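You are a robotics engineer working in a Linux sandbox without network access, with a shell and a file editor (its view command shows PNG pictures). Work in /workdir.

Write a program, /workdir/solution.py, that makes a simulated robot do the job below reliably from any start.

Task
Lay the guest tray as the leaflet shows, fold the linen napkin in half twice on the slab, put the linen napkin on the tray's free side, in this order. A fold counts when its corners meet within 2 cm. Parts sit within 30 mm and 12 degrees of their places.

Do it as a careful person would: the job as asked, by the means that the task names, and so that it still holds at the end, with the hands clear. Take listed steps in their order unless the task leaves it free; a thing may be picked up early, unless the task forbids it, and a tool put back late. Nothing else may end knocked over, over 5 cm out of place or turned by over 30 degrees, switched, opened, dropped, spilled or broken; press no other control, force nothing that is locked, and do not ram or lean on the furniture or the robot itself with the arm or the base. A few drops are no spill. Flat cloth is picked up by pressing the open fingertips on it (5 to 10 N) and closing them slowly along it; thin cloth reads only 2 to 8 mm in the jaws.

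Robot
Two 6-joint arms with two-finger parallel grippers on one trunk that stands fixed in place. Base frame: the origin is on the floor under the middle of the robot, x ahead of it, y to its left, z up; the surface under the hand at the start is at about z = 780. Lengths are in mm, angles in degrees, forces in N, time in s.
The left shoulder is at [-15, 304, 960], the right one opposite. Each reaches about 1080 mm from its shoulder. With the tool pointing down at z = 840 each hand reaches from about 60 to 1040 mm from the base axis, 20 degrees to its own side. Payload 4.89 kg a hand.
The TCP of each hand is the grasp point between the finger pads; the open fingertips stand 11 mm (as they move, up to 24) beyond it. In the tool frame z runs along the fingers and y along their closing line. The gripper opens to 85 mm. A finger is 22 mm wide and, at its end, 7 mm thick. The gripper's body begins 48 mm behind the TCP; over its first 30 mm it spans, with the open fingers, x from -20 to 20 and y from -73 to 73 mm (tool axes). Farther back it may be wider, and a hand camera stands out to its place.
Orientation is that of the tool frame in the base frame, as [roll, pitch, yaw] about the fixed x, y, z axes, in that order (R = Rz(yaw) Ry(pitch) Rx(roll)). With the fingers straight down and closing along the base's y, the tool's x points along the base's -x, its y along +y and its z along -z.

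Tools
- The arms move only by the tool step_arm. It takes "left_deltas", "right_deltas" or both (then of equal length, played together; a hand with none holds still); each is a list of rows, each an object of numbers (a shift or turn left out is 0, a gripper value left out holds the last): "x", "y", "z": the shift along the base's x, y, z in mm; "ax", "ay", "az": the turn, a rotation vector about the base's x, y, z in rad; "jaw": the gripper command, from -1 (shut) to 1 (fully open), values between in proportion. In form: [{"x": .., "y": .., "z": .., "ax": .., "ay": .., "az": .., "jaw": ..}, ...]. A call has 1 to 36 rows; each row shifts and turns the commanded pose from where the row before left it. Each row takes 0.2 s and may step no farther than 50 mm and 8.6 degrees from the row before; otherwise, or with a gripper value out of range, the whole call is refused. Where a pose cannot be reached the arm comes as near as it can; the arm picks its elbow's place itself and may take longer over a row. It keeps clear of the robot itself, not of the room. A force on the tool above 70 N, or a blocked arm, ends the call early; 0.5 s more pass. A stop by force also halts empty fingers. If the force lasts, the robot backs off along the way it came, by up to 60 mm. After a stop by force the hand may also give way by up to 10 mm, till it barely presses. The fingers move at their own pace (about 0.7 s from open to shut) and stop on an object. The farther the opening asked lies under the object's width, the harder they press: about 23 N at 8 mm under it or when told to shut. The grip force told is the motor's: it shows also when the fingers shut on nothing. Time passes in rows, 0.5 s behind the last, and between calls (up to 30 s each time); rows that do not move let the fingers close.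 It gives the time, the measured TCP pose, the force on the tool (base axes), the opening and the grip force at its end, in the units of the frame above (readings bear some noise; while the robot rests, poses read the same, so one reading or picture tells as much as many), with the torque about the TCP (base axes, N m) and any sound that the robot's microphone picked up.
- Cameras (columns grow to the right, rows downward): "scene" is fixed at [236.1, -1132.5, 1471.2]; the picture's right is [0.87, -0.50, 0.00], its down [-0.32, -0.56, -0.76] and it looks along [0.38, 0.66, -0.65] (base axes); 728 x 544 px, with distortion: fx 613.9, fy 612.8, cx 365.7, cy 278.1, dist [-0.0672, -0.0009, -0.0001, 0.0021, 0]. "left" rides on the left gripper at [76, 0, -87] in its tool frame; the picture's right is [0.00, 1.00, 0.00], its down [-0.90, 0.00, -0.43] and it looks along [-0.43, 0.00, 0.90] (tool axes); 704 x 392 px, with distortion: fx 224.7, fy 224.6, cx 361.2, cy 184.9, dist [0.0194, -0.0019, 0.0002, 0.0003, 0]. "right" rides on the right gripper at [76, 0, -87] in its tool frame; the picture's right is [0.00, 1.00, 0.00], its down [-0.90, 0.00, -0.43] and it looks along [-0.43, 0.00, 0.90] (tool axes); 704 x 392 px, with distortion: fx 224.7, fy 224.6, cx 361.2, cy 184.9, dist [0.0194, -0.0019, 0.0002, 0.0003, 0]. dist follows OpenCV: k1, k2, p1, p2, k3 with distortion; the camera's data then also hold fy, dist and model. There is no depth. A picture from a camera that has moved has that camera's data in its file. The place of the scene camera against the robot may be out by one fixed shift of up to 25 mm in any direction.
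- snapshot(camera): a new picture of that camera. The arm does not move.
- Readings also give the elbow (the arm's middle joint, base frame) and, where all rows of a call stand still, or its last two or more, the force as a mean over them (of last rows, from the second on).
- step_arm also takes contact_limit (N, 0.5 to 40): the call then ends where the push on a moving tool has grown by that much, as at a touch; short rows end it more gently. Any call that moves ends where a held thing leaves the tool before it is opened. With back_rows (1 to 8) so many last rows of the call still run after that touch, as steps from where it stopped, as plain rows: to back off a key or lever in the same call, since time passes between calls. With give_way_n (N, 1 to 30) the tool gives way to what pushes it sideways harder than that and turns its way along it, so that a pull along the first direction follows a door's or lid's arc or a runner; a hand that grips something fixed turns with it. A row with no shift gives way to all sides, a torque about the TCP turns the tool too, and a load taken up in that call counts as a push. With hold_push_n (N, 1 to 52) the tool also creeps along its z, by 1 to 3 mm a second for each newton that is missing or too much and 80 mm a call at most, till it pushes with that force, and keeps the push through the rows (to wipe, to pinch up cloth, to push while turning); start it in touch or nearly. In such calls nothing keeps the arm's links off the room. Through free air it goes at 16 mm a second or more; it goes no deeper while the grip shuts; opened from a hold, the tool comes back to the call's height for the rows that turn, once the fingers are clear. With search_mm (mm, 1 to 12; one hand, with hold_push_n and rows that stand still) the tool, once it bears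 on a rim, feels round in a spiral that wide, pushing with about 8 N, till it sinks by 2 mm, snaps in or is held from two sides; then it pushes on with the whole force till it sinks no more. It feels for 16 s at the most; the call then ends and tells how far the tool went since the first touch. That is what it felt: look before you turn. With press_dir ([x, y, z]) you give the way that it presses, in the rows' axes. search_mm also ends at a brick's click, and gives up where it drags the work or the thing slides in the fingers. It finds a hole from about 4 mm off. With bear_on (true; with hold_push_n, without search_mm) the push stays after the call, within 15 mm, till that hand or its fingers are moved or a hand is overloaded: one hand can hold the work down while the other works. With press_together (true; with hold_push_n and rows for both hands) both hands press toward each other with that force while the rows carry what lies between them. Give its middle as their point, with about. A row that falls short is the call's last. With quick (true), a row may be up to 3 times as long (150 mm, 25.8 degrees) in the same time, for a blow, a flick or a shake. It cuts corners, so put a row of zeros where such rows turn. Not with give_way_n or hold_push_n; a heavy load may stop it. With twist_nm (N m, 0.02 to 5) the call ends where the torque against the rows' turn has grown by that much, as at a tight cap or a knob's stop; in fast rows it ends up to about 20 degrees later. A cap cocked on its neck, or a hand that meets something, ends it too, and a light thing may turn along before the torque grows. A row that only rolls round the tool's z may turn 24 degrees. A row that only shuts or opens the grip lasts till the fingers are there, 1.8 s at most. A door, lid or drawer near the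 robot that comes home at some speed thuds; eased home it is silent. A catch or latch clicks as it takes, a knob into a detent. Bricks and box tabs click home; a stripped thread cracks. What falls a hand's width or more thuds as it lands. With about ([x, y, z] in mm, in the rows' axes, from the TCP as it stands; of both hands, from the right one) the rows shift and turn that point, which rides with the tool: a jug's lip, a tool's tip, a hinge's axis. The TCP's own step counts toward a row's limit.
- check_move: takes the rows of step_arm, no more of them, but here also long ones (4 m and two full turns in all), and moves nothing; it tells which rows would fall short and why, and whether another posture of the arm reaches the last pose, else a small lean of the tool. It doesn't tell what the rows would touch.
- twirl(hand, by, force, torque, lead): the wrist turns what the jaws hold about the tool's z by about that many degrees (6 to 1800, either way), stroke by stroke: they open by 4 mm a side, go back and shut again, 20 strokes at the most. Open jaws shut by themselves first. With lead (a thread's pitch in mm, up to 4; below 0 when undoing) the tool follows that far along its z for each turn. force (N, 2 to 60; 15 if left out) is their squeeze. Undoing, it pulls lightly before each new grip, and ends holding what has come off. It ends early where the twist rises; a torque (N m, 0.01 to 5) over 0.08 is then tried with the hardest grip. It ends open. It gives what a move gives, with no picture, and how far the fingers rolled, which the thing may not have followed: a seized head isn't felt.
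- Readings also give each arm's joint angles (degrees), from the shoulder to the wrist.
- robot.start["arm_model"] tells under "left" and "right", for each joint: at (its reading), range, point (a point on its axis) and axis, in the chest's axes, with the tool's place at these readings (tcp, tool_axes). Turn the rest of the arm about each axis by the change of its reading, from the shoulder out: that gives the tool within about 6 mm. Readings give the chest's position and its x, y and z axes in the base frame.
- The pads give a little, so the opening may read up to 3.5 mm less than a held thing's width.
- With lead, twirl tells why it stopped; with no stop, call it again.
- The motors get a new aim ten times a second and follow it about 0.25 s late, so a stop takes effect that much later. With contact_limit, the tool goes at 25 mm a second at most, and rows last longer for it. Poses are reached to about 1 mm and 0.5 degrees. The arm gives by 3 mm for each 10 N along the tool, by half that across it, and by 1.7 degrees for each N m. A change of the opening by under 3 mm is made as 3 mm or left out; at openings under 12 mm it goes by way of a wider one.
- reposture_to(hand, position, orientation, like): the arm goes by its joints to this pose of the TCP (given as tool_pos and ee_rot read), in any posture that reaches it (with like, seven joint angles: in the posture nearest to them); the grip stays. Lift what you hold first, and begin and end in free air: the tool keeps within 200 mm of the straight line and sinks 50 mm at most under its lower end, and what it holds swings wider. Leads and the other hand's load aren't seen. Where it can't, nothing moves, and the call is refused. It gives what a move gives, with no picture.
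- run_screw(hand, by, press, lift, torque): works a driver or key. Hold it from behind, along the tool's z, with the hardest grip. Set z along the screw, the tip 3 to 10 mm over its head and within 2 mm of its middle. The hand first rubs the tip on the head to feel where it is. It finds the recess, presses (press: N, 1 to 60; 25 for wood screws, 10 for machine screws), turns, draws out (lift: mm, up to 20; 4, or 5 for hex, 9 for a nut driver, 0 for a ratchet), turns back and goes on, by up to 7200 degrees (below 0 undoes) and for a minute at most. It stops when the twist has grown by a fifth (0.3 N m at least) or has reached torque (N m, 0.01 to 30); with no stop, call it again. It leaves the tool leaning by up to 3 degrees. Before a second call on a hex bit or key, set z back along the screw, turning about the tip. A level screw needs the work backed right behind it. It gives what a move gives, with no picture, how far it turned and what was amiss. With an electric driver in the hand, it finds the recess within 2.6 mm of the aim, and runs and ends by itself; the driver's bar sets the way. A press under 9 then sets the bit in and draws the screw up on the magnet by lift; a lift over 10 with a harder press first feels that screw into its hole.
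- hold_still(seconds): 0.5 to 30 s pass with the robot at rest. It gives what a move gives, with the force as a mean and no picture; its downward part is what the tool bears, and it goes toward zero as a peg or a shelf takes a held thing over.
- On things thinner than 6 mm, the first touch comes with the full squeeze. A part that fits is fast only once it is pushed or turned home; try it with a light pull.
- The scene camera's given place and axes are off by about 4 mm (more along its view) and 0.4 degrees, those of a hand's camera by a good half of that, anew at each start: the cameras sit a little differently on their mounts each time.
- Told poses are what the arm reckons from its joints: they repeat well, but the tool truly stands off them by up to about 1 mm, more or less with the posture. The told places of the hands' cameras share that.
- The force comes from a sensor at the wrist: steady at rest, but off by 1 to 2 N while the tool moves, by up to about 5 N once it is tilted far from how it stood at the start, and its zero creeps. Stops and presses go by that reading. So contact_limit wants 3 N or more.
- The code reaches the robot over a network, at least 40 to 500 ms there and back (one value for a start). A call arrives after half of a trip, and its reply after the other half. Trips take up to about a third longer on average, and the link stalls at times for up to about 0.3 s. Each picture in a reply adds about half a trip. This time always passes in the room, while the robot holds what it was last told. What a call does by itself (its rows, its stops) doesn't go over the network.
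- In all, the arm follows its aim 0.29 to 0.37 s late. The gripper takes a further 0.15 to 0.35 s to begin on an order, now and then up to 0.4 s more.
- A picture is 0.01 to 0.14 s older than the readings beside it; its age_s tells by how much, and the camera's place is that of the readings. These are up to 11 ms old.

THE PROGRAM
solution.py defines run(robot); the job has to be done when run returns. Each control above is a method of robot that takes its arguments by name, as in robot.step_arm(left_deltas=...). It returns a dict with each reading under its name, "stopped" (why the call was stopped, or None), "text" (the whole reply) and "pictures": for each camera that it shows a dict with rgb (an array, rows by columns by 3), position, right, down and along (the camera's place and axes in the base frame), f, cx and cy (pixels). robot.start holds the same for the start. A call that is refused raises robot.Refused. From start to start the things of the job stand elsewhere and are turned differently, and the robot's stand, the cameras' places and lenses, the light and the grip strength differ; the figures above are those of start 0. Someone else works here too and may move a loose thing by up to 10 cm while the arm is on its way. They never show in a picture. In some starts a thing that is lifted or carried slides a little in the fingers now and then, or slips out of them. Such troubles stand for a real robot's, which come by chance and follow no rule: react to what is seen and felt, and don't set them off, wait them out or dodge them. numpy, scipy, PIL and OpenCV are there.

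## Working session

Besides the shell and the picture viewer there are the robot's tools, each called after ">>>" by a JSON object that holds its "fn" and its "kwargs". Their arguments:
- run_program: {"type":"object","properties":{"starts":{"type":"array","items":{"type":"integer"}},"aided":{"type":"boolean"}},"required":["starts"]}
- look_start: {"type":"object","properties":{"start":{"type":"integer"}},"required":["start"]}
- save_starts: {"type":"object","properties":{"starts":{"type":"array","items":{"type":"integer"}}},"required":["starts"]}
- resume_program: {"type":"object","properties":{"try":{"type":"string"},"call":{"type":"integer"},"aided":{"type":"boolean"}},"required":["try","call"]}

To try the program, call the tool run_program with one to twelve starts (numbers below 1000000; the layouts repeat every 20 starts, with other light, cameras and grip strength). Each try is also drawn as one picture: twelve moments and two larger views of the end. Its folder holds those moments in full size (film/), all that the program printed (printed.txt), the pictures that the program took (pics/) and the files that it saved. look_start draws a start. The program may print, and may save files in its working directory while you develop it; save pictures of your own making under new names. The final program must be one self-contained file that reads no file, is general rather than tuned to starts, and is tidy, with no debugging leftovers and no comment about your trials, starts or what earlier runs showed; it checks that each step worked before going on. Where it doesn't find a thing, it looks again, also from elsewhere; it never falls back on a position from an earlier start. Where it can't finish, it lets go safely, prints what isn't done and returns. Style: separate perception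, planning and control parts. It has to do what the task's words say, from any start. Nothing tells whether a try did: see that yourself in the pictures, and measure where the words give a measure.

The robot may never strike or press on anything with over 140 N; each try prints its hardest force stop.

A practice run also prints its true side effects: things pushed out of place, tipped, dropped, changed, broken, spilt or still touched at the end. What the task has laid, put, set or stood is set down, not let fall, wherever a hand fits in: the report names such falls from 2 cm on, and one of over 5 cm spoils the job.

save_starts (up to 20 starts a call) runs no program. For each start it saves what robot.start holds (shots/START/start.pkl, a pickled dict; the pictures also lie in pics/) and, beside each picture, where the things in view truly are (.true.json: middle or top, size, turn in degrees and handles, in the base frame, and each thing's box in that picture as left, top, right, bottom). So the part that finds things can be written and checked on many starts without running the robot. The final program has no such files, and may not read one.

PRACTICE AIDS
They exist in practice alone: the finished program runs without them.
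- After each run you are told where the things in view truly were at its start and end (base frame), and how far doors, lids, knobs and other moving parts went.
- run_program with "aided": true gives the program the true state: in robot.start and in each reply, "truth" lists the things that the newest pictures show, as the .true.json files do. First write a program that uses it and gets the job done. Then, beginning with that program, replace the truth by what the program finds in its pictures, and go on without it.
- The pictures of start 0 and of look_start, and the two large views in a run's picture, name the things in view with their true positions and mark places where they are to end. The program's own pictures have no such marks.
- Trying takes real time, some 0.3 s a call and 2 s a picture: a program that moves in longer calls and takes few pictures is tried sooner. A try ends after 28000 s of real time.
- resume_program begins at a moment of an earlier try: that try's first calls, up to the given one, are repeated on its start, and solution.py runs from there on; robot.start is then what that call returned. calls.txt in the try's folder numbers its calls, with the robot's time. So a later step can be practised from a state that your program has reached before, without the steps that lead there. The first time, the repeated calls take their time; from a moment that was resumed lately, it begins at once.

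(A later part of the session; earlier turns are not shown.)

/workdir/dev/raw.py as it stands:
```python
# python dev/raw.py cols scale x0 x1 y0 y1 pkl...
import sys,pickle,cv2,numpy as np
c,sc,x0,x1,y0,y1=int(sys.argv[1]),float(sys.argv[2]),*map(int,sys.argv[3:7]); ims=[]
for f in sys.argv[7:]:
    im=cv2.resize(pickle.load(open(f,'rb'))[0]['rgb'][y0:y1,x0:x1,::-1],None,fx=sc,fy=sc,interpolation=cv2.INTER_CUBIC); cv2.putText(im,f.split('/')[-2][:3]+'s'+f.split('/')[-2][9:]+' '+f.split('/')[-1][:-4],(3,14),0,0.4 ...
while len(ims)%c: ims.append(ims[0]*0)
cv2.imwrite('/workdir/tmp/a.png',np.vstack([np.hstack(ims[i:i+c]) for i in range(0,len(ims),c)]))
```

```bash
cd /workdir; python dev/st.py 074 | cut -c1-200
```

```text
start96 9 {'KIND': 'S4'} 074_start96 spreads 2 strokes 2
    [236] DONE spread None  sides [264, 264, 217, 268] z [3. 2. 1. 1.]
    [288] DONE fold_once True  head 202.0 [(2, 3, [5, -6, -4]), (0, 1, [29, 3, 3])]
         [12.1, 12.1]  [  8.  10. -16. -15.]
         [44.1, 44.1]  [-4. -1. -5. -6.]
         [10.9, 11.7]  [ 26.  25. -31. -31.]
    [359]   laid ['right', 'left'] [3.1, 4.7]  [[-4, 5, -2], [6, -12, -4], [1, 7, 6], [-4, 1, -1]] W 22.0
    [370] DONE fold_again True  [[-4, 4, -2], [6, -12, -4], [2, 7, 6], [-4, 1, -1]] W 22.0
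         [15.2]  [173. 164. 152. 150.]
    [417] DONE serve True  [[-8, 4, 0], [-2, -16, -4], [13, 11, 6], [-3, 2, -1]] W 33.0
start97 11 {'KIND': 'S4'} 074_start97 spreads 3 strokes 0
    [264] DONE spread None  sides [262, 269, 269, 276] z [3. 2. 1. 1.]
    [316] DONE fold_once True  head 22.0 [(2, 3, [2, -3, -1]), (0, 1, [-1, -6, 4])]
         [12.0, 11.6]  [  8.  14. -26.  -8.]
         [43.9, 43.6]  [  1.   5. -20.   0.]
         [12.0, 11.2]  [ 29.  38. -51. -30.]
    [380]   laid ['right', 'left'] [4.0, 4.4]  [[-7, 1, 3], [10, -7, 2], [4, 1, -3], [-6, 4, -3]] W 20.0
    [390] DONE fold_again True  [[-7, 1, 3], [9, -6, 2], [4, 2, -3], [-6, 4, -3]] W 19.0
         [15.6]  [ 126.  137.  -90. -101.]
    [439] DONE serve True  [[-7, 0, 0], [7, -4, 4], [4, 2, -2], [-4, 3, -2]] W 15.0
start98 5 {'KIND': 'S4'} 074_start98 spreads 2 strokes 0
    [193] DONE spread None  sides [271, 276, 270, 273] z [1. 2. 1. 1.]
    [243] DONE fold_once True  head 202.0 [(1, 2, [0, -2, -1]), (0, 3, [2, -5, -2])]
         [12.2, 11.5]  [ 13. -15. -15.  12.]
         [43.9, 43.6]  [ 1. -3. -3. -0.]
         [11.9, 13.3]  [ 27. -31. -31.  25.]
    [304]   laid ['right', 'left'] [5.0, 4.0]  [[4, 2, -2], [-2, -1, 2], [-4, 1, 0], [2, -2, 0]] W 9.0
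    [315] DONE fold_again True  [[4, 2, -2], [-2, -2, 2], [-4, 1, 0], [1, -2, 0]] W 8.0
         [15.8]  [  90. -160. -160.   90.]
    [360] DONE serve True  [[2, -1, -2], [0, 1, 2], [-3, 2, 0], [2, -2, -1]] W 6.0
start99 2 {'KIND': 'S2'} 074_start99 spreads 5 strokes 0
tart100 8 {'KIND': 'S2'} 074_start100 spreads 5 strokes 1
    [252] DONE spread None  sides [265, 265, 271, 266] z [1. 5. 1. 2.]
    [300] DONE fold_once True  head 22.0 [(2, 3, [-2, -5, 0]), (0, 1, [6, -4, -5])]
         [11.1, 12.0]  [ 28.  28. -17. -25.]
    [342]   laid ['right', 'left'] [3.6, 3.1]  [[25, -24, -5], [-11, -4, -2], [-16, 18, 4], [2, 10, 2]] W 59.0
    [352] DONE fold_again False  [[24, -24, -5], [-11, -4, -1], [-15, 18, 4], [2, 10, 3]] W 58.0
tart101 4 {'KIND': 'S2'} 074_start101 spreads 5 strokes 4
    [409] DONE spread None  sides [265, 268, 267, 268] z [ 1.  1. 10. 12.]
    [458] DONE fold_once True  head 22.0 [(0, 1, [7, -5, 0]), (2, 3, [1, 6, 17])]
         [11.6, 11.2]  [ 29.  26. -29. -29.]
    [498]   laid ['right', 'left'] [4.1, 3.6]  [[-12, -12, 0], [-15, -3, 1], [-13, -13, -1], [40, 27, -1]] W 66.0
    [508] DONE fold_again True  [[-13, -11, 0], [-15, -3, 0], [-13, -13, 0], [40, 27, 0]] W 66.0
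         [16.0]  [ -33.  -37. -289. -219.]
    [549] DONE serve False  [[1, -6, 9], [-12, 3, -3], [-14, -22, -4], [25, 25, -2]] W 61.0
tart102 1 {'KIND': 'S4'} 074_start102 spreads 2 strokes 1
    [216] DONE spread None  sides [266, 269, 270, 269] z [4. 2. 1. 2.]
    [270] DONE fold_once True  head 202.0 [(2, 3, [0, 1, 0]), (0, 1, [-1, -8, 2])]
         [12.5, 12.5]  [ 14.  13. -16. -15.]
         [43.7, 43.7]  [ 2.  1. -2. -1.]
         [11.8, 12.2]  [ 29.  27. -30. -29.]
    [330]   laid ['right', 'left'] [5.3, 4.2]  [[-2, 0, -1], [6, 0, -1], [-1, 0, 1], [-3, -1, 0]] W 9.0
    [340] DONE fold_again True  [[-3, 0, -1], [6, 0, -1], [-1, 0, 1], [-3, -1, 0]] W 9.0
         [15.6]  [-154. -139.  131.  119.]
    [388] DONE serve True  [[-4, -1, 0], [-2, -6, 0], [12, 11, 0], [-5, -4, 0]] W 23.0
tart103 7 {'KIND': 'S4'} 074_start103 spreads 2 strokes 2
    [227] DONE spread None  sides [272, 269, 269, 273] z [1. 1. 2. 3.]
    [274] DONE fold_once True  head 202.0 [(2, 3, [-2, 1, -1]), (0, 1, [-1, -9, 2])]
         [10.8, 12.1]  [ 15.  16. -14. -15.]
         [43.9, 42.8]  [ 4.  3. -0. -0.]
         [11.2, 10.8]  [ 31.  31. -30. -30.]
    [327]   laid ['right', 'left'] [4.0, 4.9]  [[-4, 0, -1], [10, 4, -1], [-2, -3, 2], [-4, -2, -1]] W 15.0
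    [336] DONE fold_again True  [[-4, 0, -1], [10, 4, -1], [-2, -3, 2], [-4, -2, -1]] W 15.0
         [15.1]  [-113.  -89.  162.  155.]
    [374] DONE serve True  [[-4, 3, 0], [-2, -8, 0], [9, 3, 0], [-3, 2, 0]] W 16.0
tart104 10 {'KIND': 'S2'} 074_start104 spreads 2 strokes 1
    [200] DONE spread None  sides [275, 275, 273, 274] z [3. 3. 1. 3.]
    [248] DONE fold_once True  head 202.0 [(2, 3, [1, 3, 0]), (0, 1, [0, -8, 3])]
         [11.5, 10.9]  [ 31.  31. -28. -28.]
    [289]   laid ['right', 'left'] [3.5, 3.5]  [[15, -5, 15], [15, 10, -7], [-17, -1, -2], [-12, -3, -7]] W 37.0
    [300] DONE fold_again True  [[15, -6, 15], [15, 10, -7], [-17, -2, -1], [-12, -2, -7]] W 36.0
         [15.2]  [ -14.    0. -187. -185.]
    [358] DONE serve True  [[14, 0, -2], [-10, 0, -4], [3, 3, 6], [-8, -3, 0]] W 24.0
tart105 3 {'KIND': 'S4'} 074_start105 spreads 3 strokes 3
    [304] DONE spread None  sides [268, 267, 266, 274] z [1. 8. 5. 2.]
    [360] DONE fold_once True  head 22.0 [(0, 3, [-1, -1, 1]), (1, 2, [-9, -4, 10])]
         [11.9, 11.9]  [ 13. -13. -15.  14.]
         [43.6, 43.2]  [ 0. -2. -2.  1.]
         [11.6, 11.2]  [ 28. -29. -29.  29.]
    [425]   laid ['right', 'left'] [4.0, 4.0]  [[-5, 1, -2], [0, 4, -1], [3, -3, 7], [2, -3, -5]] W 12.0
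    [435] DONE fold_again True  [[-5, 1, -2], [0, 5, -1], [3, -2, 7], [2, -3, -5]] W 12.0
         [14.9]  [-71.  85.  81. -67.]
    [481] DONE serve True  [[-6, 2, -2], [3, 0, -2], [6, -10, 4], [-3, 8, -2]] W 21.0
tart106 6 {'KIND': 'S2'} 074_start106 spreads 5 strokes 3
    [370] DONE spread None  sides [255, 265, 263, 259] z [ 1. 22.  1.  1.]
    [419] DONE fold_once True  head 22.0 [(2, 3, [-10, -10, 1]), (0, 1, [14, 18, 0])]
         [12.0, 10.4]  [ 29.  25. -28. -27.]
    [453]   laid [] [6.0, 3.9]  [[105, 29, 0], [86, 40, -1], [-104, -33, 1], [-87, -35, 1]] W 217.0
    [464] DONE fold_again False  [[107, 31, -1], [90, 42, -1], [-107, -36, 1], [-90, -38, 1]] W 224.0
tart107 0 {'KIND': 'S2'} 074_start107 spreads 4 strokes 0
    [198] DONE spread None  sides [274, 263, 274, 273] z [1. 2. 1. 1.]
    [249] DONE fold_once True  head 202.0 [(2, 3, [1, -6, 1]), (0, 1, [2, -6, 2])]
         [12.0, 11.2]  [ 28.  29. -31. -31.]
    [299]   laid ['right', 'left'] [6.4, 3.5]  [[-3, -8, 0], [11, -5, 0], [4, 9, 0], [-12, 4, 2]] W 24.0
    [309] DONE fold_again False  [[-3, -8, 0], [11, -5, 0], [5, 10, 0], [-12, 3, 2]] W 24.0
```

```bash
cd /workdir; for s in 102 105 96 98; do echo == $s; grep -A60 "DRAPE fold_again" runs/074_start$s/log.txt | grep -v push | cut -c1-215 | tail -n +5; done
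```

```text
== 102
[318]       > pre4 [(12.2, 0.4), (11.8, 0.7)] [[697, 39, 781], [691, 43, 784], [616, 241, 782], [616, 241, 781]] W 218.0 top [(30.0, [1.0, 2.0, 6.0, 2.0])]
[320]       > grip4 [(4.6, 5.0), (5.7, 4.2)] [[696, 41, 781], [690, 45, 784], [618, 240, 781], [616, 241, 781]] W 215.0 top [(30.0, [1.0, 1.0, 8.0, 2.0])]
[326]       > hang [(4.2, 3.8), (5.3, 4.0)] [[464, 222, 817], [458, 215, 823], [465, 233, 824], [463, 233, 821]] W 19.0 top [(173.0, [57.0, 40.0, 172.0, 170.0])]
[330]   laid ['right', 'left'] [5.3, 4.2] [[463, 105, 781], [463, 97, 781], [463, 104, 783], [462, 106, 782]] W 9.0
[330]       > pre20 [(4.2, 4.3), (5.3, 3.3)] [[463, 105, 781], [463, 97, 781], [463, 104, 783], [462, 106, 782]] W 9.0 top [(37.0, [1.0, 12.0, 37.0, 34.0])]
[332]       > grip20 [(20.1, 0.0), (20.1, 0.2)] [[463, 106, 781], [463, 97, 781], [463, 104, 782], [462, 106, 782]] W 9.0 top [(31.0, [1.0, 12.0, 31.0, 28.0])]
[340]   seen 24 area 0.25 True rect [392.7  37.6] 87.7 [138.8 134.7] gaps [0.1 1.3 0.7 2.4] [[463, 106, 781], [463, 97, 781], [463, 104, 783], [462, 106, 782]]
[340] DONE fold_again True [[463, 106, 781], [463, 97, 781], [463, 104, 783], [462, 106, 782]] W 9.0
[344] tray True [ 432.7 -348.1] -91 s0.74 err [-4.3 -1.1] -1 tilt 0
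[348]   seen 26 area 0.25 True rect [392.5  37.9] 87.8 [138.4 135. ] gaps [ 0.3  0.1 -0.3  2.5] [[463, 106, 781], [463, 97, 781], [463, 104, 783], [462, 106, 782]]
[362]     bite [15.6] [[463, 100, 781], [462, 92, 781], [466, 90, 782], [462, 100, 782]]
[362]       > pre12 [(61.2, 0.0), (15.6, 1.2)] [[463, 100, 781], [462, 92, 781], [466, 90, 782], [462, 100, 782]] W 11.0 top [(27.0, [10.0, 1.0, 1.0, 5.0])]
[363]       > grip12 [(61.2, 0.1), (12.5, 1.6)] [[463, 100, 781], [462, 92, 781], [466, 88, 782], [462, 100, 782]] W 13.0 top [(28.0, [13.0, 1.0, 1.0, 6.0])]
[363]       > pre8 [(61.2, 0.1), (12.5, 1.6)] [[463, 100, 781], [462, 92, 781], [466, 88, 782], [462, 100, 782]] W 13.0 top [(28.0, [13.0, 1.0, 1.0, 6.0])]
[365]       > grip8 [(61.2, 0.1), (7.6, 3.0)] [[462, 99, 781], [461, 91, 781], [467, 84, 782], [461, 99, 782]] W 16.0 top [(28.0, [7.0, 1.0, 1.0, 10.0])]
[365]       > pre5 [(61.2, 0.1), (7.6, 3.0)] [[462, 99, 781], [461, 91, 781], [467, 84, 782], [461, 99, 782]] W 16.0 top [(28.0, [7.0, 1.0, 1.0, 10.0])]
[367]       > grip5 [(61.2, 0.0), (6.1, 14.5)] [[462, 98, 781], [461, 90, 781], [467, 84, 782], [461, 98, 782]] W 15.0 top [(28.0, [7.0, 1.0, 1.0, 10.0])]
[380]   towed [[448, -192, 785], [443, -194, 784], [460, -209, 784], [445, -191, 785]] W 23.0 [(22.0, [5.0, 4.0, 12.0, 5.0])]
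[384] tray True [ 433.7 -348.2] -91 s0.75 err [-3.3 -1.2] -1 tilt 0
[388]   seen 28 area 0.24 True rect [ 385.9 -262.9] 87.6 [137.8 130.5] gaps [2.  1.7 4.9 9. ] [[448, -192, 785], [443, -194, 784], [460, -209, 784], [445, -191, 785]]
[388] DONE serve True [[448, -192, 785], [443, -194, 784], [460, -209, 784], [445, -191, 785]] W 23.0
[391] tray True [ 432.5 -348.2] -91 s0.72 err [-4.5 -1.2] -1 tilt 0
[394] examine cup 1 True [ 519.4 -253.8] 90 s0.95 err [0.1 0.7] -1 tilt 0
[398] END cpu 7
== 105
[410]       > pre4 [(11.2, 0.4), (11.6, 1.1)] [[594, -26, 781], [521, 175, 782], [515, 168, 790], [592, -26, 782]] W 214.0 top [(31.0, [2.0, 1.0, 10.0, 2.0])]
[413]       > grip4 [(4.0, 9.1), (5.9, 6.3)] [[594, -26, 781], [521, 173, 781], [514, 167, 789], [593, -26, 782]] W 212.0 top [(32.0, [1.0, 1.0, 9.0, 2.0])]
[420]       > hang [(4.0, 8.9), (4.0, 2.9)] [[462, 207, 813], [464, 223, 821], [459, 233, 826], [458, 205, 817]] W 29.0 top [(173.0, [171.0, 44.0, 46.0, 169.0])]
[425]   laid ['right', 'left'] [4.0, 4.0] [[456, 105, 784], [459, 100, 785], [452, 98, 793], [452, 99, 781]] W 12.0
[425]       > pre20 [(4.0, 9.2), (4.0, 3.1)] [[456, 105, 784], [459, 100, 785], [452, 98, 793], [452, 99, 781]] W 12.0 top [(37.0, [10.0, 4.0, 33.0, 35.0])]
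[426]       > grip20 [(20.1, 0.0), (20.1, 0.2)] [[456, 106, 784], [459, 101, 784], [452, 99, 792], [452, 99, 781]] W 11.0 top [(29.0, [2.0, 4.0, 28.0, 29.0])]
[435]   seen 29 area 0.26 True rect [518.1  29.1] 87.7 [142.5 136.4] gaps [4.7 1.  1.6 1. ] [[456, 105, 784], [460, 100, 785], [453, 98, 793], [452, 99, 781]]
[435] DONE fold_again True [[456, 105, 784], [460, 100, 785], [453, 98, 793], [452, 99, 781]] W 12.0
[439] tray True [ 554.4 -356.8] -91 s0.68 err [-0.6 -3.8] -0 tilt 0
[443]   seen 31 area 0.26 True rect [518.   29.4] 87.6 [142.2 136.7] gaps [4.6 0.7 2.5 1.3] [[456, 105, 784], [460, 100, 785], [453, 98, 793], [452, 99, 781]]
[455]     bite [14.9] [[460, 99, 781], [464, 94, 783], [457, 90, 790], [457, 92, 781]]
[455]       > pre12 [(61.1, 0.2), (14.9, 0.5)] [[460, 99, 781], [464, 94, 783], [457, 90, 790], [457, 92, 781]] W 13.0 top [(27.0, [5.0, 1.0, 1.0, 11.0])]
[456]       > grip12 [(61.1, 0.0), (12.5, 2.8)] [[460, 99, 782], [464, 94, 783], [457, 90, 790], [457, 92, 781]] W 12.0 top [(27.0, [6.0, 1.0, 2.0, 11.0])]
[456]       > pre8 [(61.1, 0.0), (12.5, 2.8)] [[460, 99, 782], [464, 94, 783], [457, 90, 790], [457, 92, 781]] W 12.0 top [(27.0, [6.0, 1.0, 2.0, 11.0])]
[458]       > grip8 [(61.1, 0.0), (8.9, 4.3)] [[460, 98, 782], [464, 93, 783], [457, 88, 790], [456, 91, 781]] W 13.0 top [(27.0, [10.0, 1.0, 2.0, 11.0])]
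[458]       > pre5 [(61.1, 0.0), (8.9, 4.3)] [[460, 98, 782], [464, 93, 783], [457, 88, 790], [456, 91, 781]] W 13.0 top [(27.0, [10.0, 1.0, 2.0, 11.0])]
[460]       > grip5 [(61.1, 0.0), (5.9, 5.7)] [[457, 92, 782], [461, 87, 783], [454, 82, 790], [453, 86, 781]] W 13.0 top [(28.0, [14.0, 1.0, 2.0, 12.0])]
[473]   towed [[463, -194, 784], [460, -202, 784], [450, -205, 790], [469, -197, 784]] W 21.0 [(24.0, [4.0, 10.0, 4.0, 15.0])]
[477] tray True [ 553.9 -356.6] -92 s0.65 err [-1.1 -3.6] -1 tilt 0
[481]   seen 33 area 0.24 True rect [ 513.1 -270.5] 87.1 [140.6 129.1] gaps [8.2 4.8 5.  3.6] [[463, -194, 784], [460, -202, 784], [450, -205, 790], [469, -197, 784]]
[481] DONE serve True [[463, -194, 784], [460, -202, 784], [450, -205, 790], [469, -197, 784]] W 21.0
[485] tray True [ 553.8 -356.6] -92 s0.64 err [-1.2 -3.6] -1 tilt 0
[488] examine cup 1 True [ 640.9 -262.9] 91 s0.94 err [-0.3 -0.4] 0 tilt 0
[492] END cpu 11
== 96
[344]       > pre4 [(11.7, 0.1), (10.9, 1.0)] [[767, 90, 781], [739, 74, 784], [689, 284, 783], [682, 288, 781]] W 221.0 top [(29.0, [1.0, 1.0, 10.0, 3.0])]
[348]       > grip4 [(5.1, 6.6), (3.5, 7.1)] [[767, 91, 781], [739, 77, 784], [693, 280, 784], [684, 286, 781]] W 216.0 top [(30.0, [1.0, 1.0, 11.0, 5.0])]
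[354] STOPPED stopped in row 10 (left hand): the held thing left the tool; the commanded pose is now the measured one
[354]       > hang [(4.7, 0.2), (3.1, 5.6)] [[537, 229, 790], [530, 234, 801], [558, 259, 804], [546, 251, 797]] W 39.0 top [(174.0, [139.0, 68.0, 55.0, 87.0])]
[359]   laid ['right', 'left'] [3.1, 4.7] [[561, 178, 783], [544, 168, 781], [563, 173, 791], [557, 178, 784]] W 22.0
[359]       > pre20 [(4.7, 0.0), (3.1, 5.5)] [[561, 178, 783], [544, 168, 781], [563, 173, 791], [557, 178, 784]] W 22.0 top [(38.0, [6.0, 3.0, 1.0, 34.0])]
[360]       > grip20 [(19.5, 0.0), (19.9, 0.1)] [[561, 177, 783], [545, 167, 781], [564, 173, 791], [557, 178, 784]] W 22.0 top [(35.0, [1.0, 3.0, 1.0, 35.0])]
[370]   seen 23 area 0.27 True rect [511.2  92. ] 106.8 [144.4 140.3] gaps [5.2 4.6 5.3 3.3] [[561, 177, 783], [545, 167, 781], [564, 171, 791], [558, 177, 784]]
[370] DONE fold_again True [[561, 177, 783], [545, 167, 781], [564, 171, 791], [558, 177, 784]] W 22.0
[374] tray True [ 576.9 -303.1] -91 s0.71 err [-2.1  1.9] -0 tilt 0
[378]   seen 25 area 0.27 True rect [512.1  92.3] 107.0 [144.4 140.1] gaps [5.6 5.4 5.3 4.2] [[561, 177, 783], [545, 167, 781], [564, 171, 791], [558, 177, 784]]
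[390]     bite [15.2] [[564, 171, 782], [545, 164, 781], [569, 155, 790], [560, 170, 783]]
[390]       > pre12 [(61.2, 0.1), (15.2, 1.2)] [[564, 171, 782], [545, 164, 781], [569, 155, 790], [560, 170, 783]] W 27.0 top [(26.0, [4.0, 2.0, 1.0, 6.0])]
[392]       > grip12 [(61.2, 0.0), (13.3, 4.2)] [[564, 171, 782], [545, 164, 781], [570, 155, 789], [560, 170, 783]] W 28.0 top [(27.0, [6.0, 2.0, 1.0, 7.0])]
[392]       > pre8 [(61.2, 0.0), (13.3, 4.2)] [[564, 171, 782], [545, 164, 781], [570, 155, 789], [560, 170, 783]] W 28.0 top [(27.0, [6.0, 2.0, 1.0, 7.0])]
[394]       > grip8 [(61.2, 0.1), (11.7, 14.4)] [[564, 171, 782], [545, 164, 781], [570, 155, 789], [560, 170, 783]] W 28.0 top [(28.0, [6.0, 2.0, 1.0, 7.0])]
[409]   towed [[593, -139, 788], [573, -144, 784], [600, -160, 794], [591, -144, 787]] W 33.0 [(18.0, [4.0, 8.0, 4.0, 16.0])]
[413] tray True [ 576.9 -302.9] -91 s0.71 err [-2.1  2.1] -0 tilt 0
[417]   seen 27 area 0.27 True rect [ 530.1 -215.3] 4.7 [144.  143.6] gaps [3.6 6.3 3.7 7.3] [[593, -139, 788], [573, -144, 784], [600, -160, 794], [591, -144, 787]]
[417] DONE serve True [[593, -139, 788], [573, -144, 784], [600, -160, 794], [591, -144, 787]] W 33.0
[421] tray True [ 577.6 -302.9] -91 s0.74 err [-1.4  2.1] -0 tilt 0
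[424] examine cup 1 True [ 662.9 -207.5] 84 s0.94 err [-0.9  0.9] -1 tilt 0
[428] END cpu 7
== 98
[292]       > pre4 [(13.3, 3.6), (11.9, 0.4)] [[734, -24, 783], [656, 178, 783], [656, 180, 781], [731, -21, 781]] W 218.0 top [(29.0, [3.0, 1.0, 3.0, 1.0])]
[295]       > grip4 [(4.3, 5.9), (5.0, 4.2)] [[734, -21, 783], [655, 178, 783], [655, 181, 782], [732, -19, 781]] W 217.0 top [(30.0, [3.0, 2.0, 3.0, 1.0])]
[300]       > hang [(4.0, 5.4), (5.0, 4.5)] [[575, 154, 820], [573, 172, 825], [572, 173, 818], [570, 158, 822]] W 19.0 top [(173.0, [169.0, 45.0, 39.0, 169.0])]
[304]   laid ['right', 'left'] [5.0, 4.0] [[575, 37, 781], [571, 44, 784], [573, 45, 783], [571, 40, 782]] W 9.0
[304]       > pre20 [(4.0, 5.1), (5.0, 4.2)] [[575, 37, 781], [571, 44, 784], [573, 45, 783], [571, 40, 782]] W 9.0 top [(37.0, [32.0, 3.0, 5.0, 34.0])]
[306]       > grip20 [(20.5, 0.1), (20.5, 0.1)] [[575, 37, 781], [571, 44, 784], [573, 46, 783], [571, 40, 782]] W 9.0 top [(32.0, [30.0, 3.0, 4.0, 29.0])]
[315]   seen 22 area 0.26 True rect [503.2 -25.4] 88.8 [143.4 137.4] gaps [1.2 0.5 1.1 2.4] [[575, 37, 781], [571, 43, 784], [573, 45, 783], [571, 40, 782]]
[315] DONE fold_again True [[575, 37, 781], [571, 43, 784], [573, 45, 783], [571, 40, 782]] W 8.0
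[319] tray True [ 546.  -410.9] -90 s0.70 err [-4.  -0.9] -0 tilt 0
[323]   seen 24 area 0.26 True rect [503.1 -25.3] 89.0 [142.6 137.4] gaps [1.7 0.6 1.  1.7] [[575, 37, 781], [571, 43, 784], [573, 45, 783], [571, 40, 782]]
[334]     bite [15.8] [[574, 26, 781], [571, 33, 785], [573, 35, 783], [570, 30, 782]]
[334]       > pre12 [(61.2, 0.1), (15.8, 0.6)] [[574, 26, 781], [571, 33, 785], [573, 35, 783], [570, 30, 782]] W 9.0 top [(31.0, [16.0, 3.0, 5.0, 9.0])]
[336]       > grip12 [(61.2, 0.0), (11.5, 1.3)] [[573, 25, 781], [570, 32, 785], [572, 34, 783], [569, 29, 782]] W 9.0 top [(31.0, [16.0, 3.0, 4.0, 10.0])]
[336]       > pre8 [(61.2, 0.0), (11.5, 1.3)] [[573, 25, 781], [570, 32, 785], [572, 34, 783], [569, 29, 782]] W 9.0 top [(31.0, [16.0, 3.0, 4.0, 10.0])]
[337]       > grip8 [(61.2, 0.1), (8.3, 3.2)] [[572, 24, 781], [569, 31, 785], [572, 33, 783], [568, 28, 782]] W 9.0 top [(32.0, [15.0, 3.0, 4.0, 10.0])]
[337]       > pre5 [(61.2, 0.1), (8.3, 3.2)] [[572, 24, 781], [569, 31, 785], [572, 33, 783], [568, 28, 782]] W 9.0 top [(32.0, [15.0, 3.0, 4.0, 10.0])]
[339]       > grip5 [(61.2, 0.1), (6.1, 13.9)] [[572, 22, 781], [569, 30, 785], [571, 31, 783], [568, 26, 782]] W 9.0 top [(32.0, [15.0, 3.0, 4.0, 11.0])]
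[353]   towed [[565, -259, 784], [567, -257, 788], [568, -254, 786], [564, -259, 785]] W 6.0 [(15.0, [14.0, 6.0, 8.0, 12.0])]
[356] tray True [ 547.5 -410.8] -90 s0.73 err [-2.5 -0.8] -0 tilt 0
[360]   seen 26 area 0.25 True rect [ 499.7 -325. ] 89.8 [141.5 135.8] gaps [ 0.4  0.6 -0.5  2.4] [[565, -259, 784], [567, -257, 788], [568, -254, 786], [564, -259, 785]]
[360] DONE serve True [[565, -259, 784], [567, -257, 788], [568, -254, 786], [564, -259, 785]] W 6.0
[364] tray True [ 546. -411.] -90 s0.69 err [-4. -1.] -0 tilt 0
[367] examine cup 1 True [ 631.6 -315. ] 85 s0.94 err [-0.5  0.4] -1 tilt 0
[371] END cpu 7
```

```bash
cd /workdir; python dev/raw.py 4 2 250 480 40 260 $(for s in 102 105 96 103 97 98; do ls runs/074_start$s/p*_serve.pkl; done)
```

```text
(no output)
```

View /workdir/tmp/a.png

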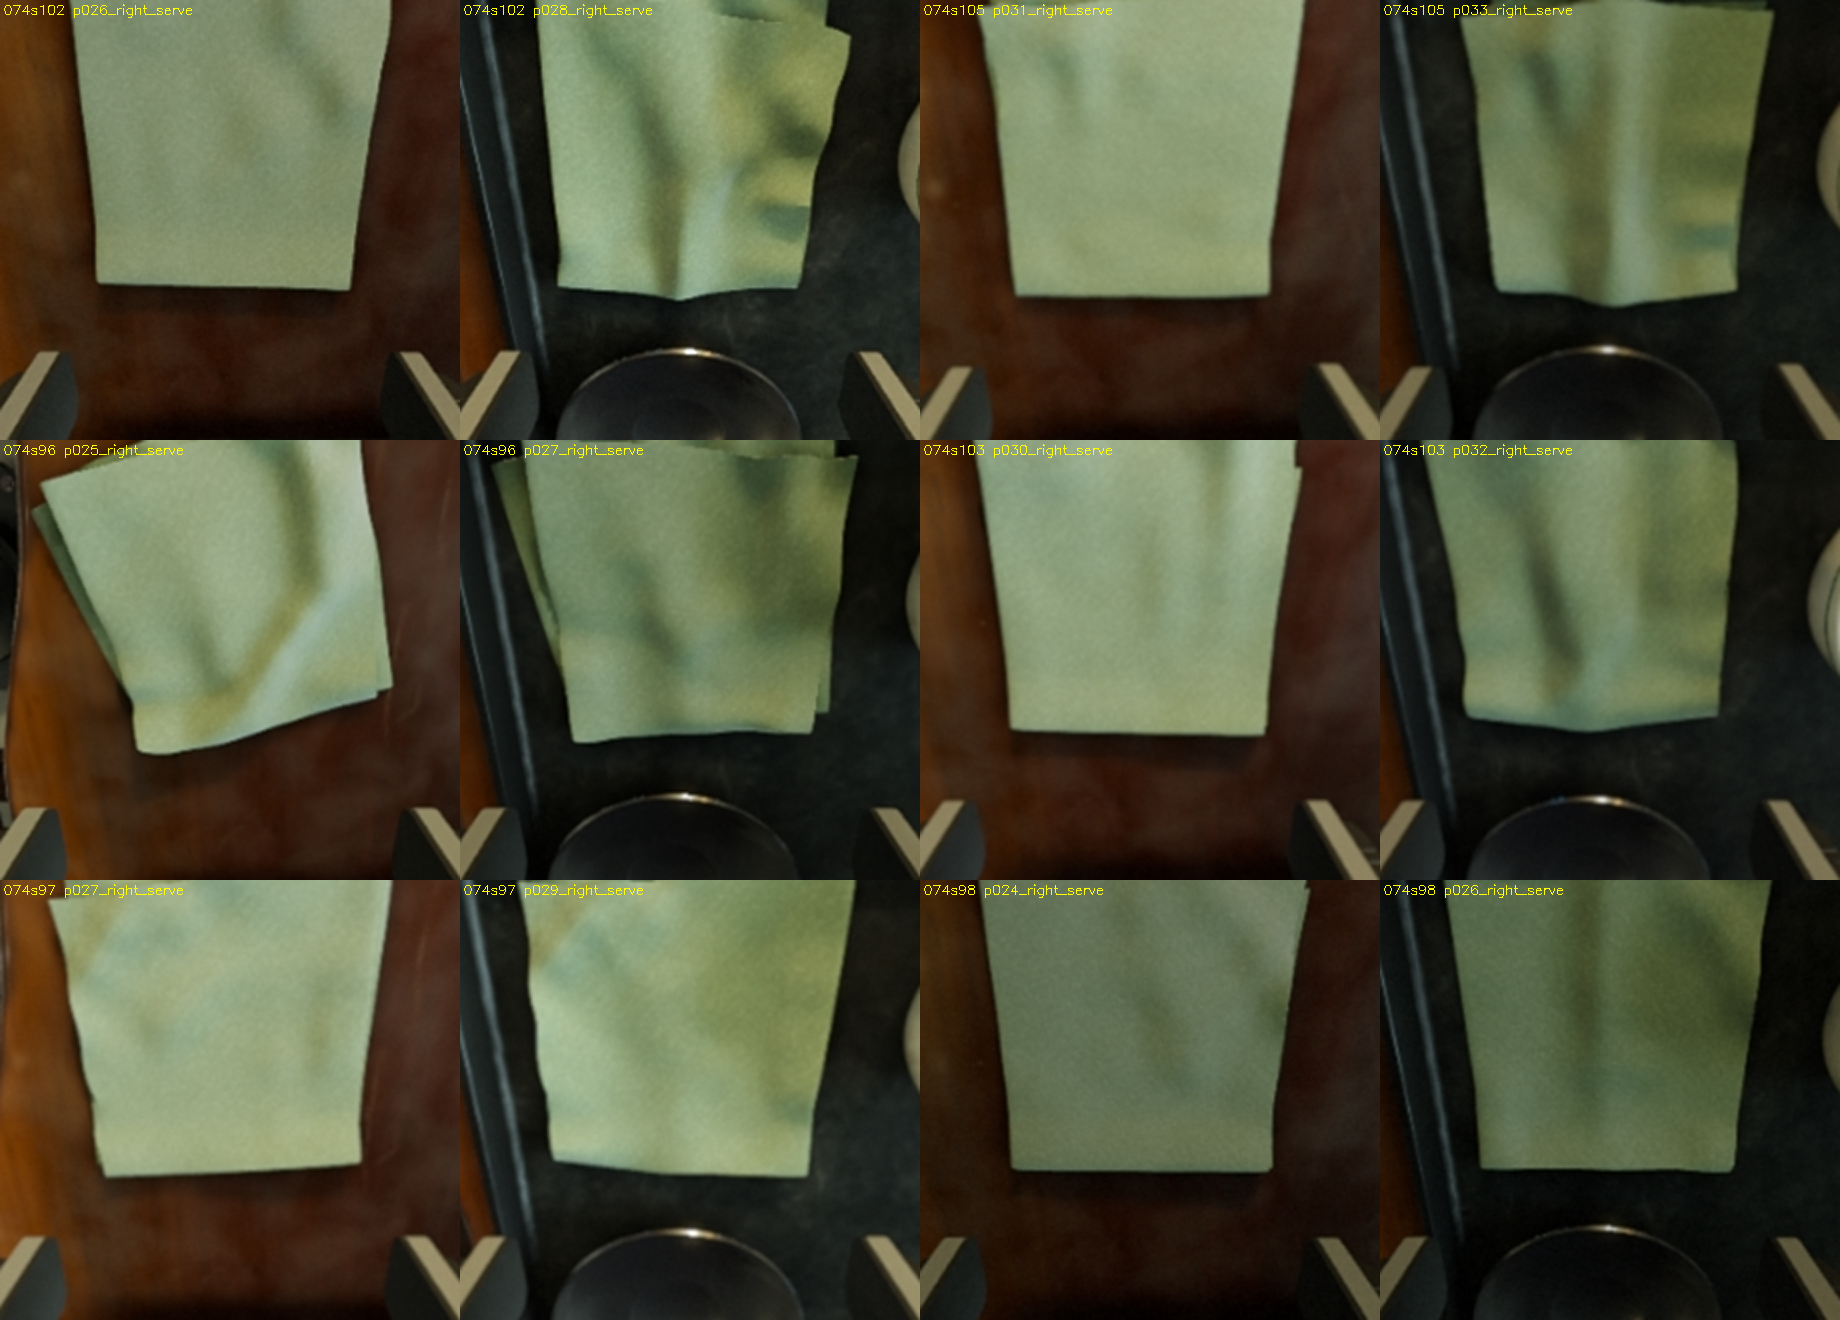

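```bash
cd /workdir; for s in 96 101 105 106; do echo == $s; grep -B9 "DONE fold_once" runs/074_start$s/log.txt | grep -E "seen|DONE" | cut -c1-200;  grep -B3 "DONE spread" runs/074_start$s/log.txt | grep -E "seen" | cut -c1-200; done; grep -A70 "DRAPE fold_again" runs/074_start101/log.txt | grep -v push | cut -c1-215 | tail -n 22;  grep -A70 "DRAPE fold_again" runs/074_start104/log.txt | grep -v push | cut -c1-215 | tail -n 26 | head -12
```

```text
== 96
[240]   seen 16 area 0.88 True rect [655.5 167.2] 91.7 [265.1 253.3] gaps [8.1 1.  6.1 8.1] [[525, 31, 783], [789, 42, 782], [746, 302, 781], [529, 299, 781]]
[247]   seen 17 area 0.88 True rect [655.8 167.1] 91.5 [265.4 253.3] gaps [6.9 2.6 6.9 9. ] [[525, 31, 783], [789, 42, 782], [746, 302, 781], [529, 299, 781]]
[288]   seen 18 area 0.49 True rect [664.3 163.9] 114.3 [271.3 135.7] gaps [ 3.  -1.1  4.2  6.6] [[786, 70, 781], [760, 56, 784], [674, 311, 785], [667, 315, 781]]
[288] DONE fold_once True [[786, 70, 781], [760, 56, 784], [674, 311, 785], [667, 315, 781]] W 275.0
[236]   seen 15 area 0.88 True rect [655.1 166.8] 91.4 [265.8 254.2] gaps [7.6 1.6 6.3 7.2] [[525, 31, 783], [789, 42, 782], [746, 302, 781], [529, 299, 781]]
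== 101
[412]   seen 24 area 0.93 True rect [539.4 189.8] 95.7 [266.3 264. ] gaps [-0.9  4.3 -0.5  7. ] [[391, 314, 781], [655, 337, 781], [691, 72, 790], [425, 48, 792]]
[419]   seen 25 area 0.94 True rect [538.3 191.7] 95.8 [267.2 264.2] gaps [-0.7  3.  -2.2  5.7] [[391, 314, 781], [655, 337, 781], [691, 72, 790], [425, 48, 792]]
[458]   seen 26 area 0.48 True rect [568.3 195.1] 112.2 [272.1 134.4] gaps [ 4.4  2.5 -0.2  0.3] [[458, 300, 781], [466, 298, 781], [560, 45, 782], [559, 51, 799]]
[458] DONE fold_once True [[458, 300, 781], [466, 298, 781], [560, 45, 782], [559, 51, 799]] W 275.0
[409]   seen 23 area 0.93 True rect [537.7 190. ] 95.8 [267.3 264. ] gaps [-0.6  5.1 -2.3  6.8] [[391, 314, 781], [655, 337, 781], [691, 72, 790], [425, 48, 792]]
== 105
[311]   seen 21 area 0.96 True rect [614.4 148.9] 114.5 [270.7 267.5] gaps [6.6 0.1 1.  4.2] [[793, 84, 781], [675, 325, 788], [434, 210, 785], [545, -32, 782]]
[320]   seen 23 area 0.96 True rect [614.4 150.5] 114.3 [270.8 267.6] gaps [7.3 1.3 1.  5.6] [[793, 84, 781], [675, 325, 788], [434, 210, 785], [545, -32, 782]]
[360]   seen 24 area 0.49 True rect [616.7  99.1] 111.6 [273.1 134.9] gaps [ 5.5  2.1 -0.1  0.3] [[603, -52, 781], [509, 201, 781], [502, 194, 791], [602, -53, 782]]
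[360] DONE fold_once True [[603, -52, 781], [509, 201, 781], [502, 194, 791], [602, -53, 782]] W 270.0
[304]   seen 19 area 0.96 True rect [613.9 149.6] 114.4 [271.2 267.2] gaps [ 7.4 -0.4  1.   4.8] [[793, 84, 781], [675, 325, 788], [434, 210, 785], [545, -32, 782]]
== 106
[374]   seen 22 area 0.92 True rect [519.7 192.9] 87.9 [265.4 264.8] gaps [7.8 3.1 5.6 5.7] [[381, 68, 781], [635, 60, 802], [654, 323, 781], [391, 327, 781]]
[380]   seen 23 area 0.93 True rect [519.7 193.3] 87.9 [265.7 265. ] gaps [6.5 4.6 4.4 5. ] [[381, 68, 781], [635, 60, 802], [654, 323, 781], [391, 327, 781]]
[419]   seen 24 area 0.49 True rect [567.4 210.3] 110.9 [276.  136.5] gaps [10.7  6.2  1.4  1.7] [[559, 60, 781], [565, 82, 781], [467, 324, 782], [462, 311, 783]]
[419] DONE fold_once True [[559, 60, 781], [565, 82, 781], [467, 324, 782], [462, 311, 783]] W 280.0
[370]   seen 21 area 0.92 True rect [519.5 193.1] 87.9 [266.  264.5] gaps [7.1 3.7 4.  5.5] [[381, 68, 781], [635, 60, 802], [654, 323, 781], [391, 327, 781]]
[498]       > pre20 [(3.6, 3.9), (4.1, 2.9)] [[289, 193, 782], [298, 196, 783], [288, 194, 781], [327, 141, 781]] W 66.0 top [(39.0, [33.0, 21.0, 1.0, 26.0])]
[500]       > grip20 [(19.6, 0.1), (20.0, 0.1)] [[290, 194, 782], [298, 196, 783], [288, 194, 781], [327, 141, 781]] W 66.0 top [(35.0, [30.0, 21.0, 1.0, 26.0])]
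[508]   seen 30 area 0.25 True rect [355.1 125. ] 89.3 [139.3 138.2] gaps [ 4.9  6.8 -0.8  0.9] [[290, 194, 782], [298, 196, 782], [288, 194, 781], [327, 141, 781]]
[508] DONE fold_again True [[290, 194, 782], [298, 196, 782], [288, 194, 781], [327, 141, 781]] W 66.0
[512] tray True [ 398.1 -259.9] -91 s0.68 err [-1.9  0.1] -1 tilt 0
[516]   seen 32 area 0.25 True rect [355.3 125.6] 89.0 [138.6 138.3] gaps [ 5.8  6.6 -0.9  0.6] [[290, 194, 782], [298, 196, 782], [288, 194, 781], [327, 141, 781]]
[526]     bite [16.0] [[287, 185, 782], [296, 189, 782], [287, 186, 781], [331, 138, 781]]
[526]       > pre12 [(61.2, 0.0), (16.0, 1.2)] [[287, 185, 782], [296, 189, 782], [287, 186, 781], [331, 138, 781]] W 65.0 top [(28.0, [8.0, 21.0, 1.0, 15.0])]
[528]       > grip12 [(61.2, 0.1), (12.5, 1.4)] [[287, 185, 782], [296, 189, 782], [287, 186, 781], [331, 138, 781]] W 65.0 top [(29.0, [21.0, 1.0, 7.0, 8.0])]
[528]       > pre8 [(61.2, 0.1), (12.5, 1.4)] [[287, 185, 782], [296, 189, 782], [287, 186, 781], [331, 138, 781]] W 65.0 top [(29.0, [21.0, 1.0, 7.0, 8.0])]
[529]       > grip8 [(61.2, 0.0), (9.2, 3.9)] [[287, 183, 782], [296, 188, 782], [287, 185, 781], [331, 137, 782]] W 65.0 top [(30.0, [21.0, 1.0, 11.0, 8.0])]
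[529]       > pre5 [(61.2, 0.0), (9.2, 3.9)] [[287, 183, 782], [296, 188, 782], [287, 185, 781], [331, 137, 782]] W 65.0 top [(30.0, [21.0, 1.0, 11.0, 8.0])]
[530]       > grip5 [(61.2, 0.1), (6.0, 6.3)] [[290, 183, 782], [299, 187, 782], [290, 184, 781], [331, 135, 782]] W 64.0 top [(30.0, [20.0, 1.0, 13.0, 9.0])]
[535] STOPPED stopped in row 21 (right hand): the held thing left the tool; the commanded pose is now the measured one
[535]     off 47.0 False {'right': [1.3, 46.1, 8.8, -0.1, -0.1, 2.7]}
[535]       > pre30 [(61.2, 0.1), (5.2, 0.5)] [[301, -13, 794], [310, 0, 782], [285, 2, 781], [331, -38, 783]] W 61.0 top [(55.0, [5.0, 1.0, 1.0, 14.0])]
[536]       > grip30 [(61.2, 0.1), (30.0, 0.1)] [[301, -13, 794], [310, 0, 782], [285, 2, 781], [331, -38, 783]] W 61.0 top [(55.0, [5.0, 1.0, 1.0, 14.0])]
[538]   towed [[301, -13, 794], [310, 0, 782], [285, 2, 781], [331, -38, 783]] W 61.0 [(55.0, [5.0, 1.0, 1.0, 14.0])]
[542] tray True [ 398.2 -259.8] -91 s0.61 err [-1.8  0.2] -1 tilt 0
[549]   seen 35 area 0.21 True rect [351.6 -55.8] 96.1 [134.6 122.1] gaps [ 6.3  3.5 20.8 12.1] [[301, -13, 794], [310, 0, 782], [285, 2, 781], [331, -38, 783]]
[549] DONE serve False [[301, -13, 794], [310, 0, 782], [285, 2, 781], [331, -38, 783]] W 61.0
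[553] END cpu 12
[264] DRAPE fold_again {'right': [636.0, 137.0, 22.0], 'left': [728.0, 175.0, -158.0]} tail 112 end [555.1  36.7] head -91 hang 112 room [20.  -7.7]
[280]     bite [11.5, 10.9] [[789, 83, 781], [784, 89, 784], [706, 288, 781], [705, 285, 781]]
[280]       > pre4 [(10.9, 0.2), (11.5, 0.2)] [[789, 83, 781], [784, 89, 784], [706, 288, 781], [705, 285, 781]] W 221.0 top [(29.0, [1.0, 1.0, 8.0, 4.0])]
[281]       > grip4 [(4.0, 8.3), (4.0, 9.0)] [[790, 89, 781], [784, 102, 784], [707, 285, 781], [705, 284, 781]] W 213.0 top [(30.0, [1.0, 1.0, 10.0, 8.0])]
[285]       > hang [(3.5, 7.7), (3.5, 8.6)] [[630, 273, 832], [631, 257, 837], [631, 294, 829], [626, 288, 827]] W 38.0 top [(176.0, [173.0, 49.0, 123.0, 172.0])]
[289]   laid ['right', 'left'] [3.5, 3.5] [[624, 109, 803], [639, 108, 781], [629, 141, 786], [627, 136, 781]] W 37.0
[289]       > pre20 [(3.5, 7.0), (3.5, 9.1)] [[624, 109, 803], [639, 108, 781], [629, 141, 786], [627, 136, 781]] W 37.0 top [(40.0, [6.0, 10.0, 36.0, 36.0])]
[291]       > grip20 [(20.0, 0.1), (19.5, 0.1)] [[623, 110, 803], [639, 108, 781], [628, 141, 785], [627, 137, 781]] W 36.0 top [(37.0, [5.0, 8.0, 20.0, 25.0])]
[300]   seen 24 area 0.27 True rect [558.2  74. ] 176.4 [143.7 142.5] gaps [1.  0.6 6.7 0.4] [[623, 109, 803], [639, 108, 781], [628, 141, 787], [627, 136, 781]]
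[300] DONE fold_again True [[623, 109, 803], [639, 108, 781], [628, 141, 787], [627, 136, 781]] W 36.0
[303] tray True [ 597.6 -309.4] -91 s0.61 err [-2.4  0.6] -1 tilt 0
[307]   seen 26 area 0.27 True rect [558.8  75.2] 176.5 [143.2 141.1] gaps [ 0.3  0.7  6.4 -0.1] [[623, 109, 803], [639, 108, 781], [628, 141, 787], [627, 136, 781]]
```

```bash
cd /workdir; python dev/raw.py 4 1.4 200 520 10 290 $(for s in 96 101 106; do ls runs/074_start$s/p*_fold_once.pkl | head -3;  ls runs/074_start$s/p*right_fold_again.pkl; done; ls runs/074_start101/p*serve.pkl | tail -2;  ls runs/074_start104/p*right_{fold_again,serve}.pkl | sed -n '1p;$p')
```

```text
(no output)
```

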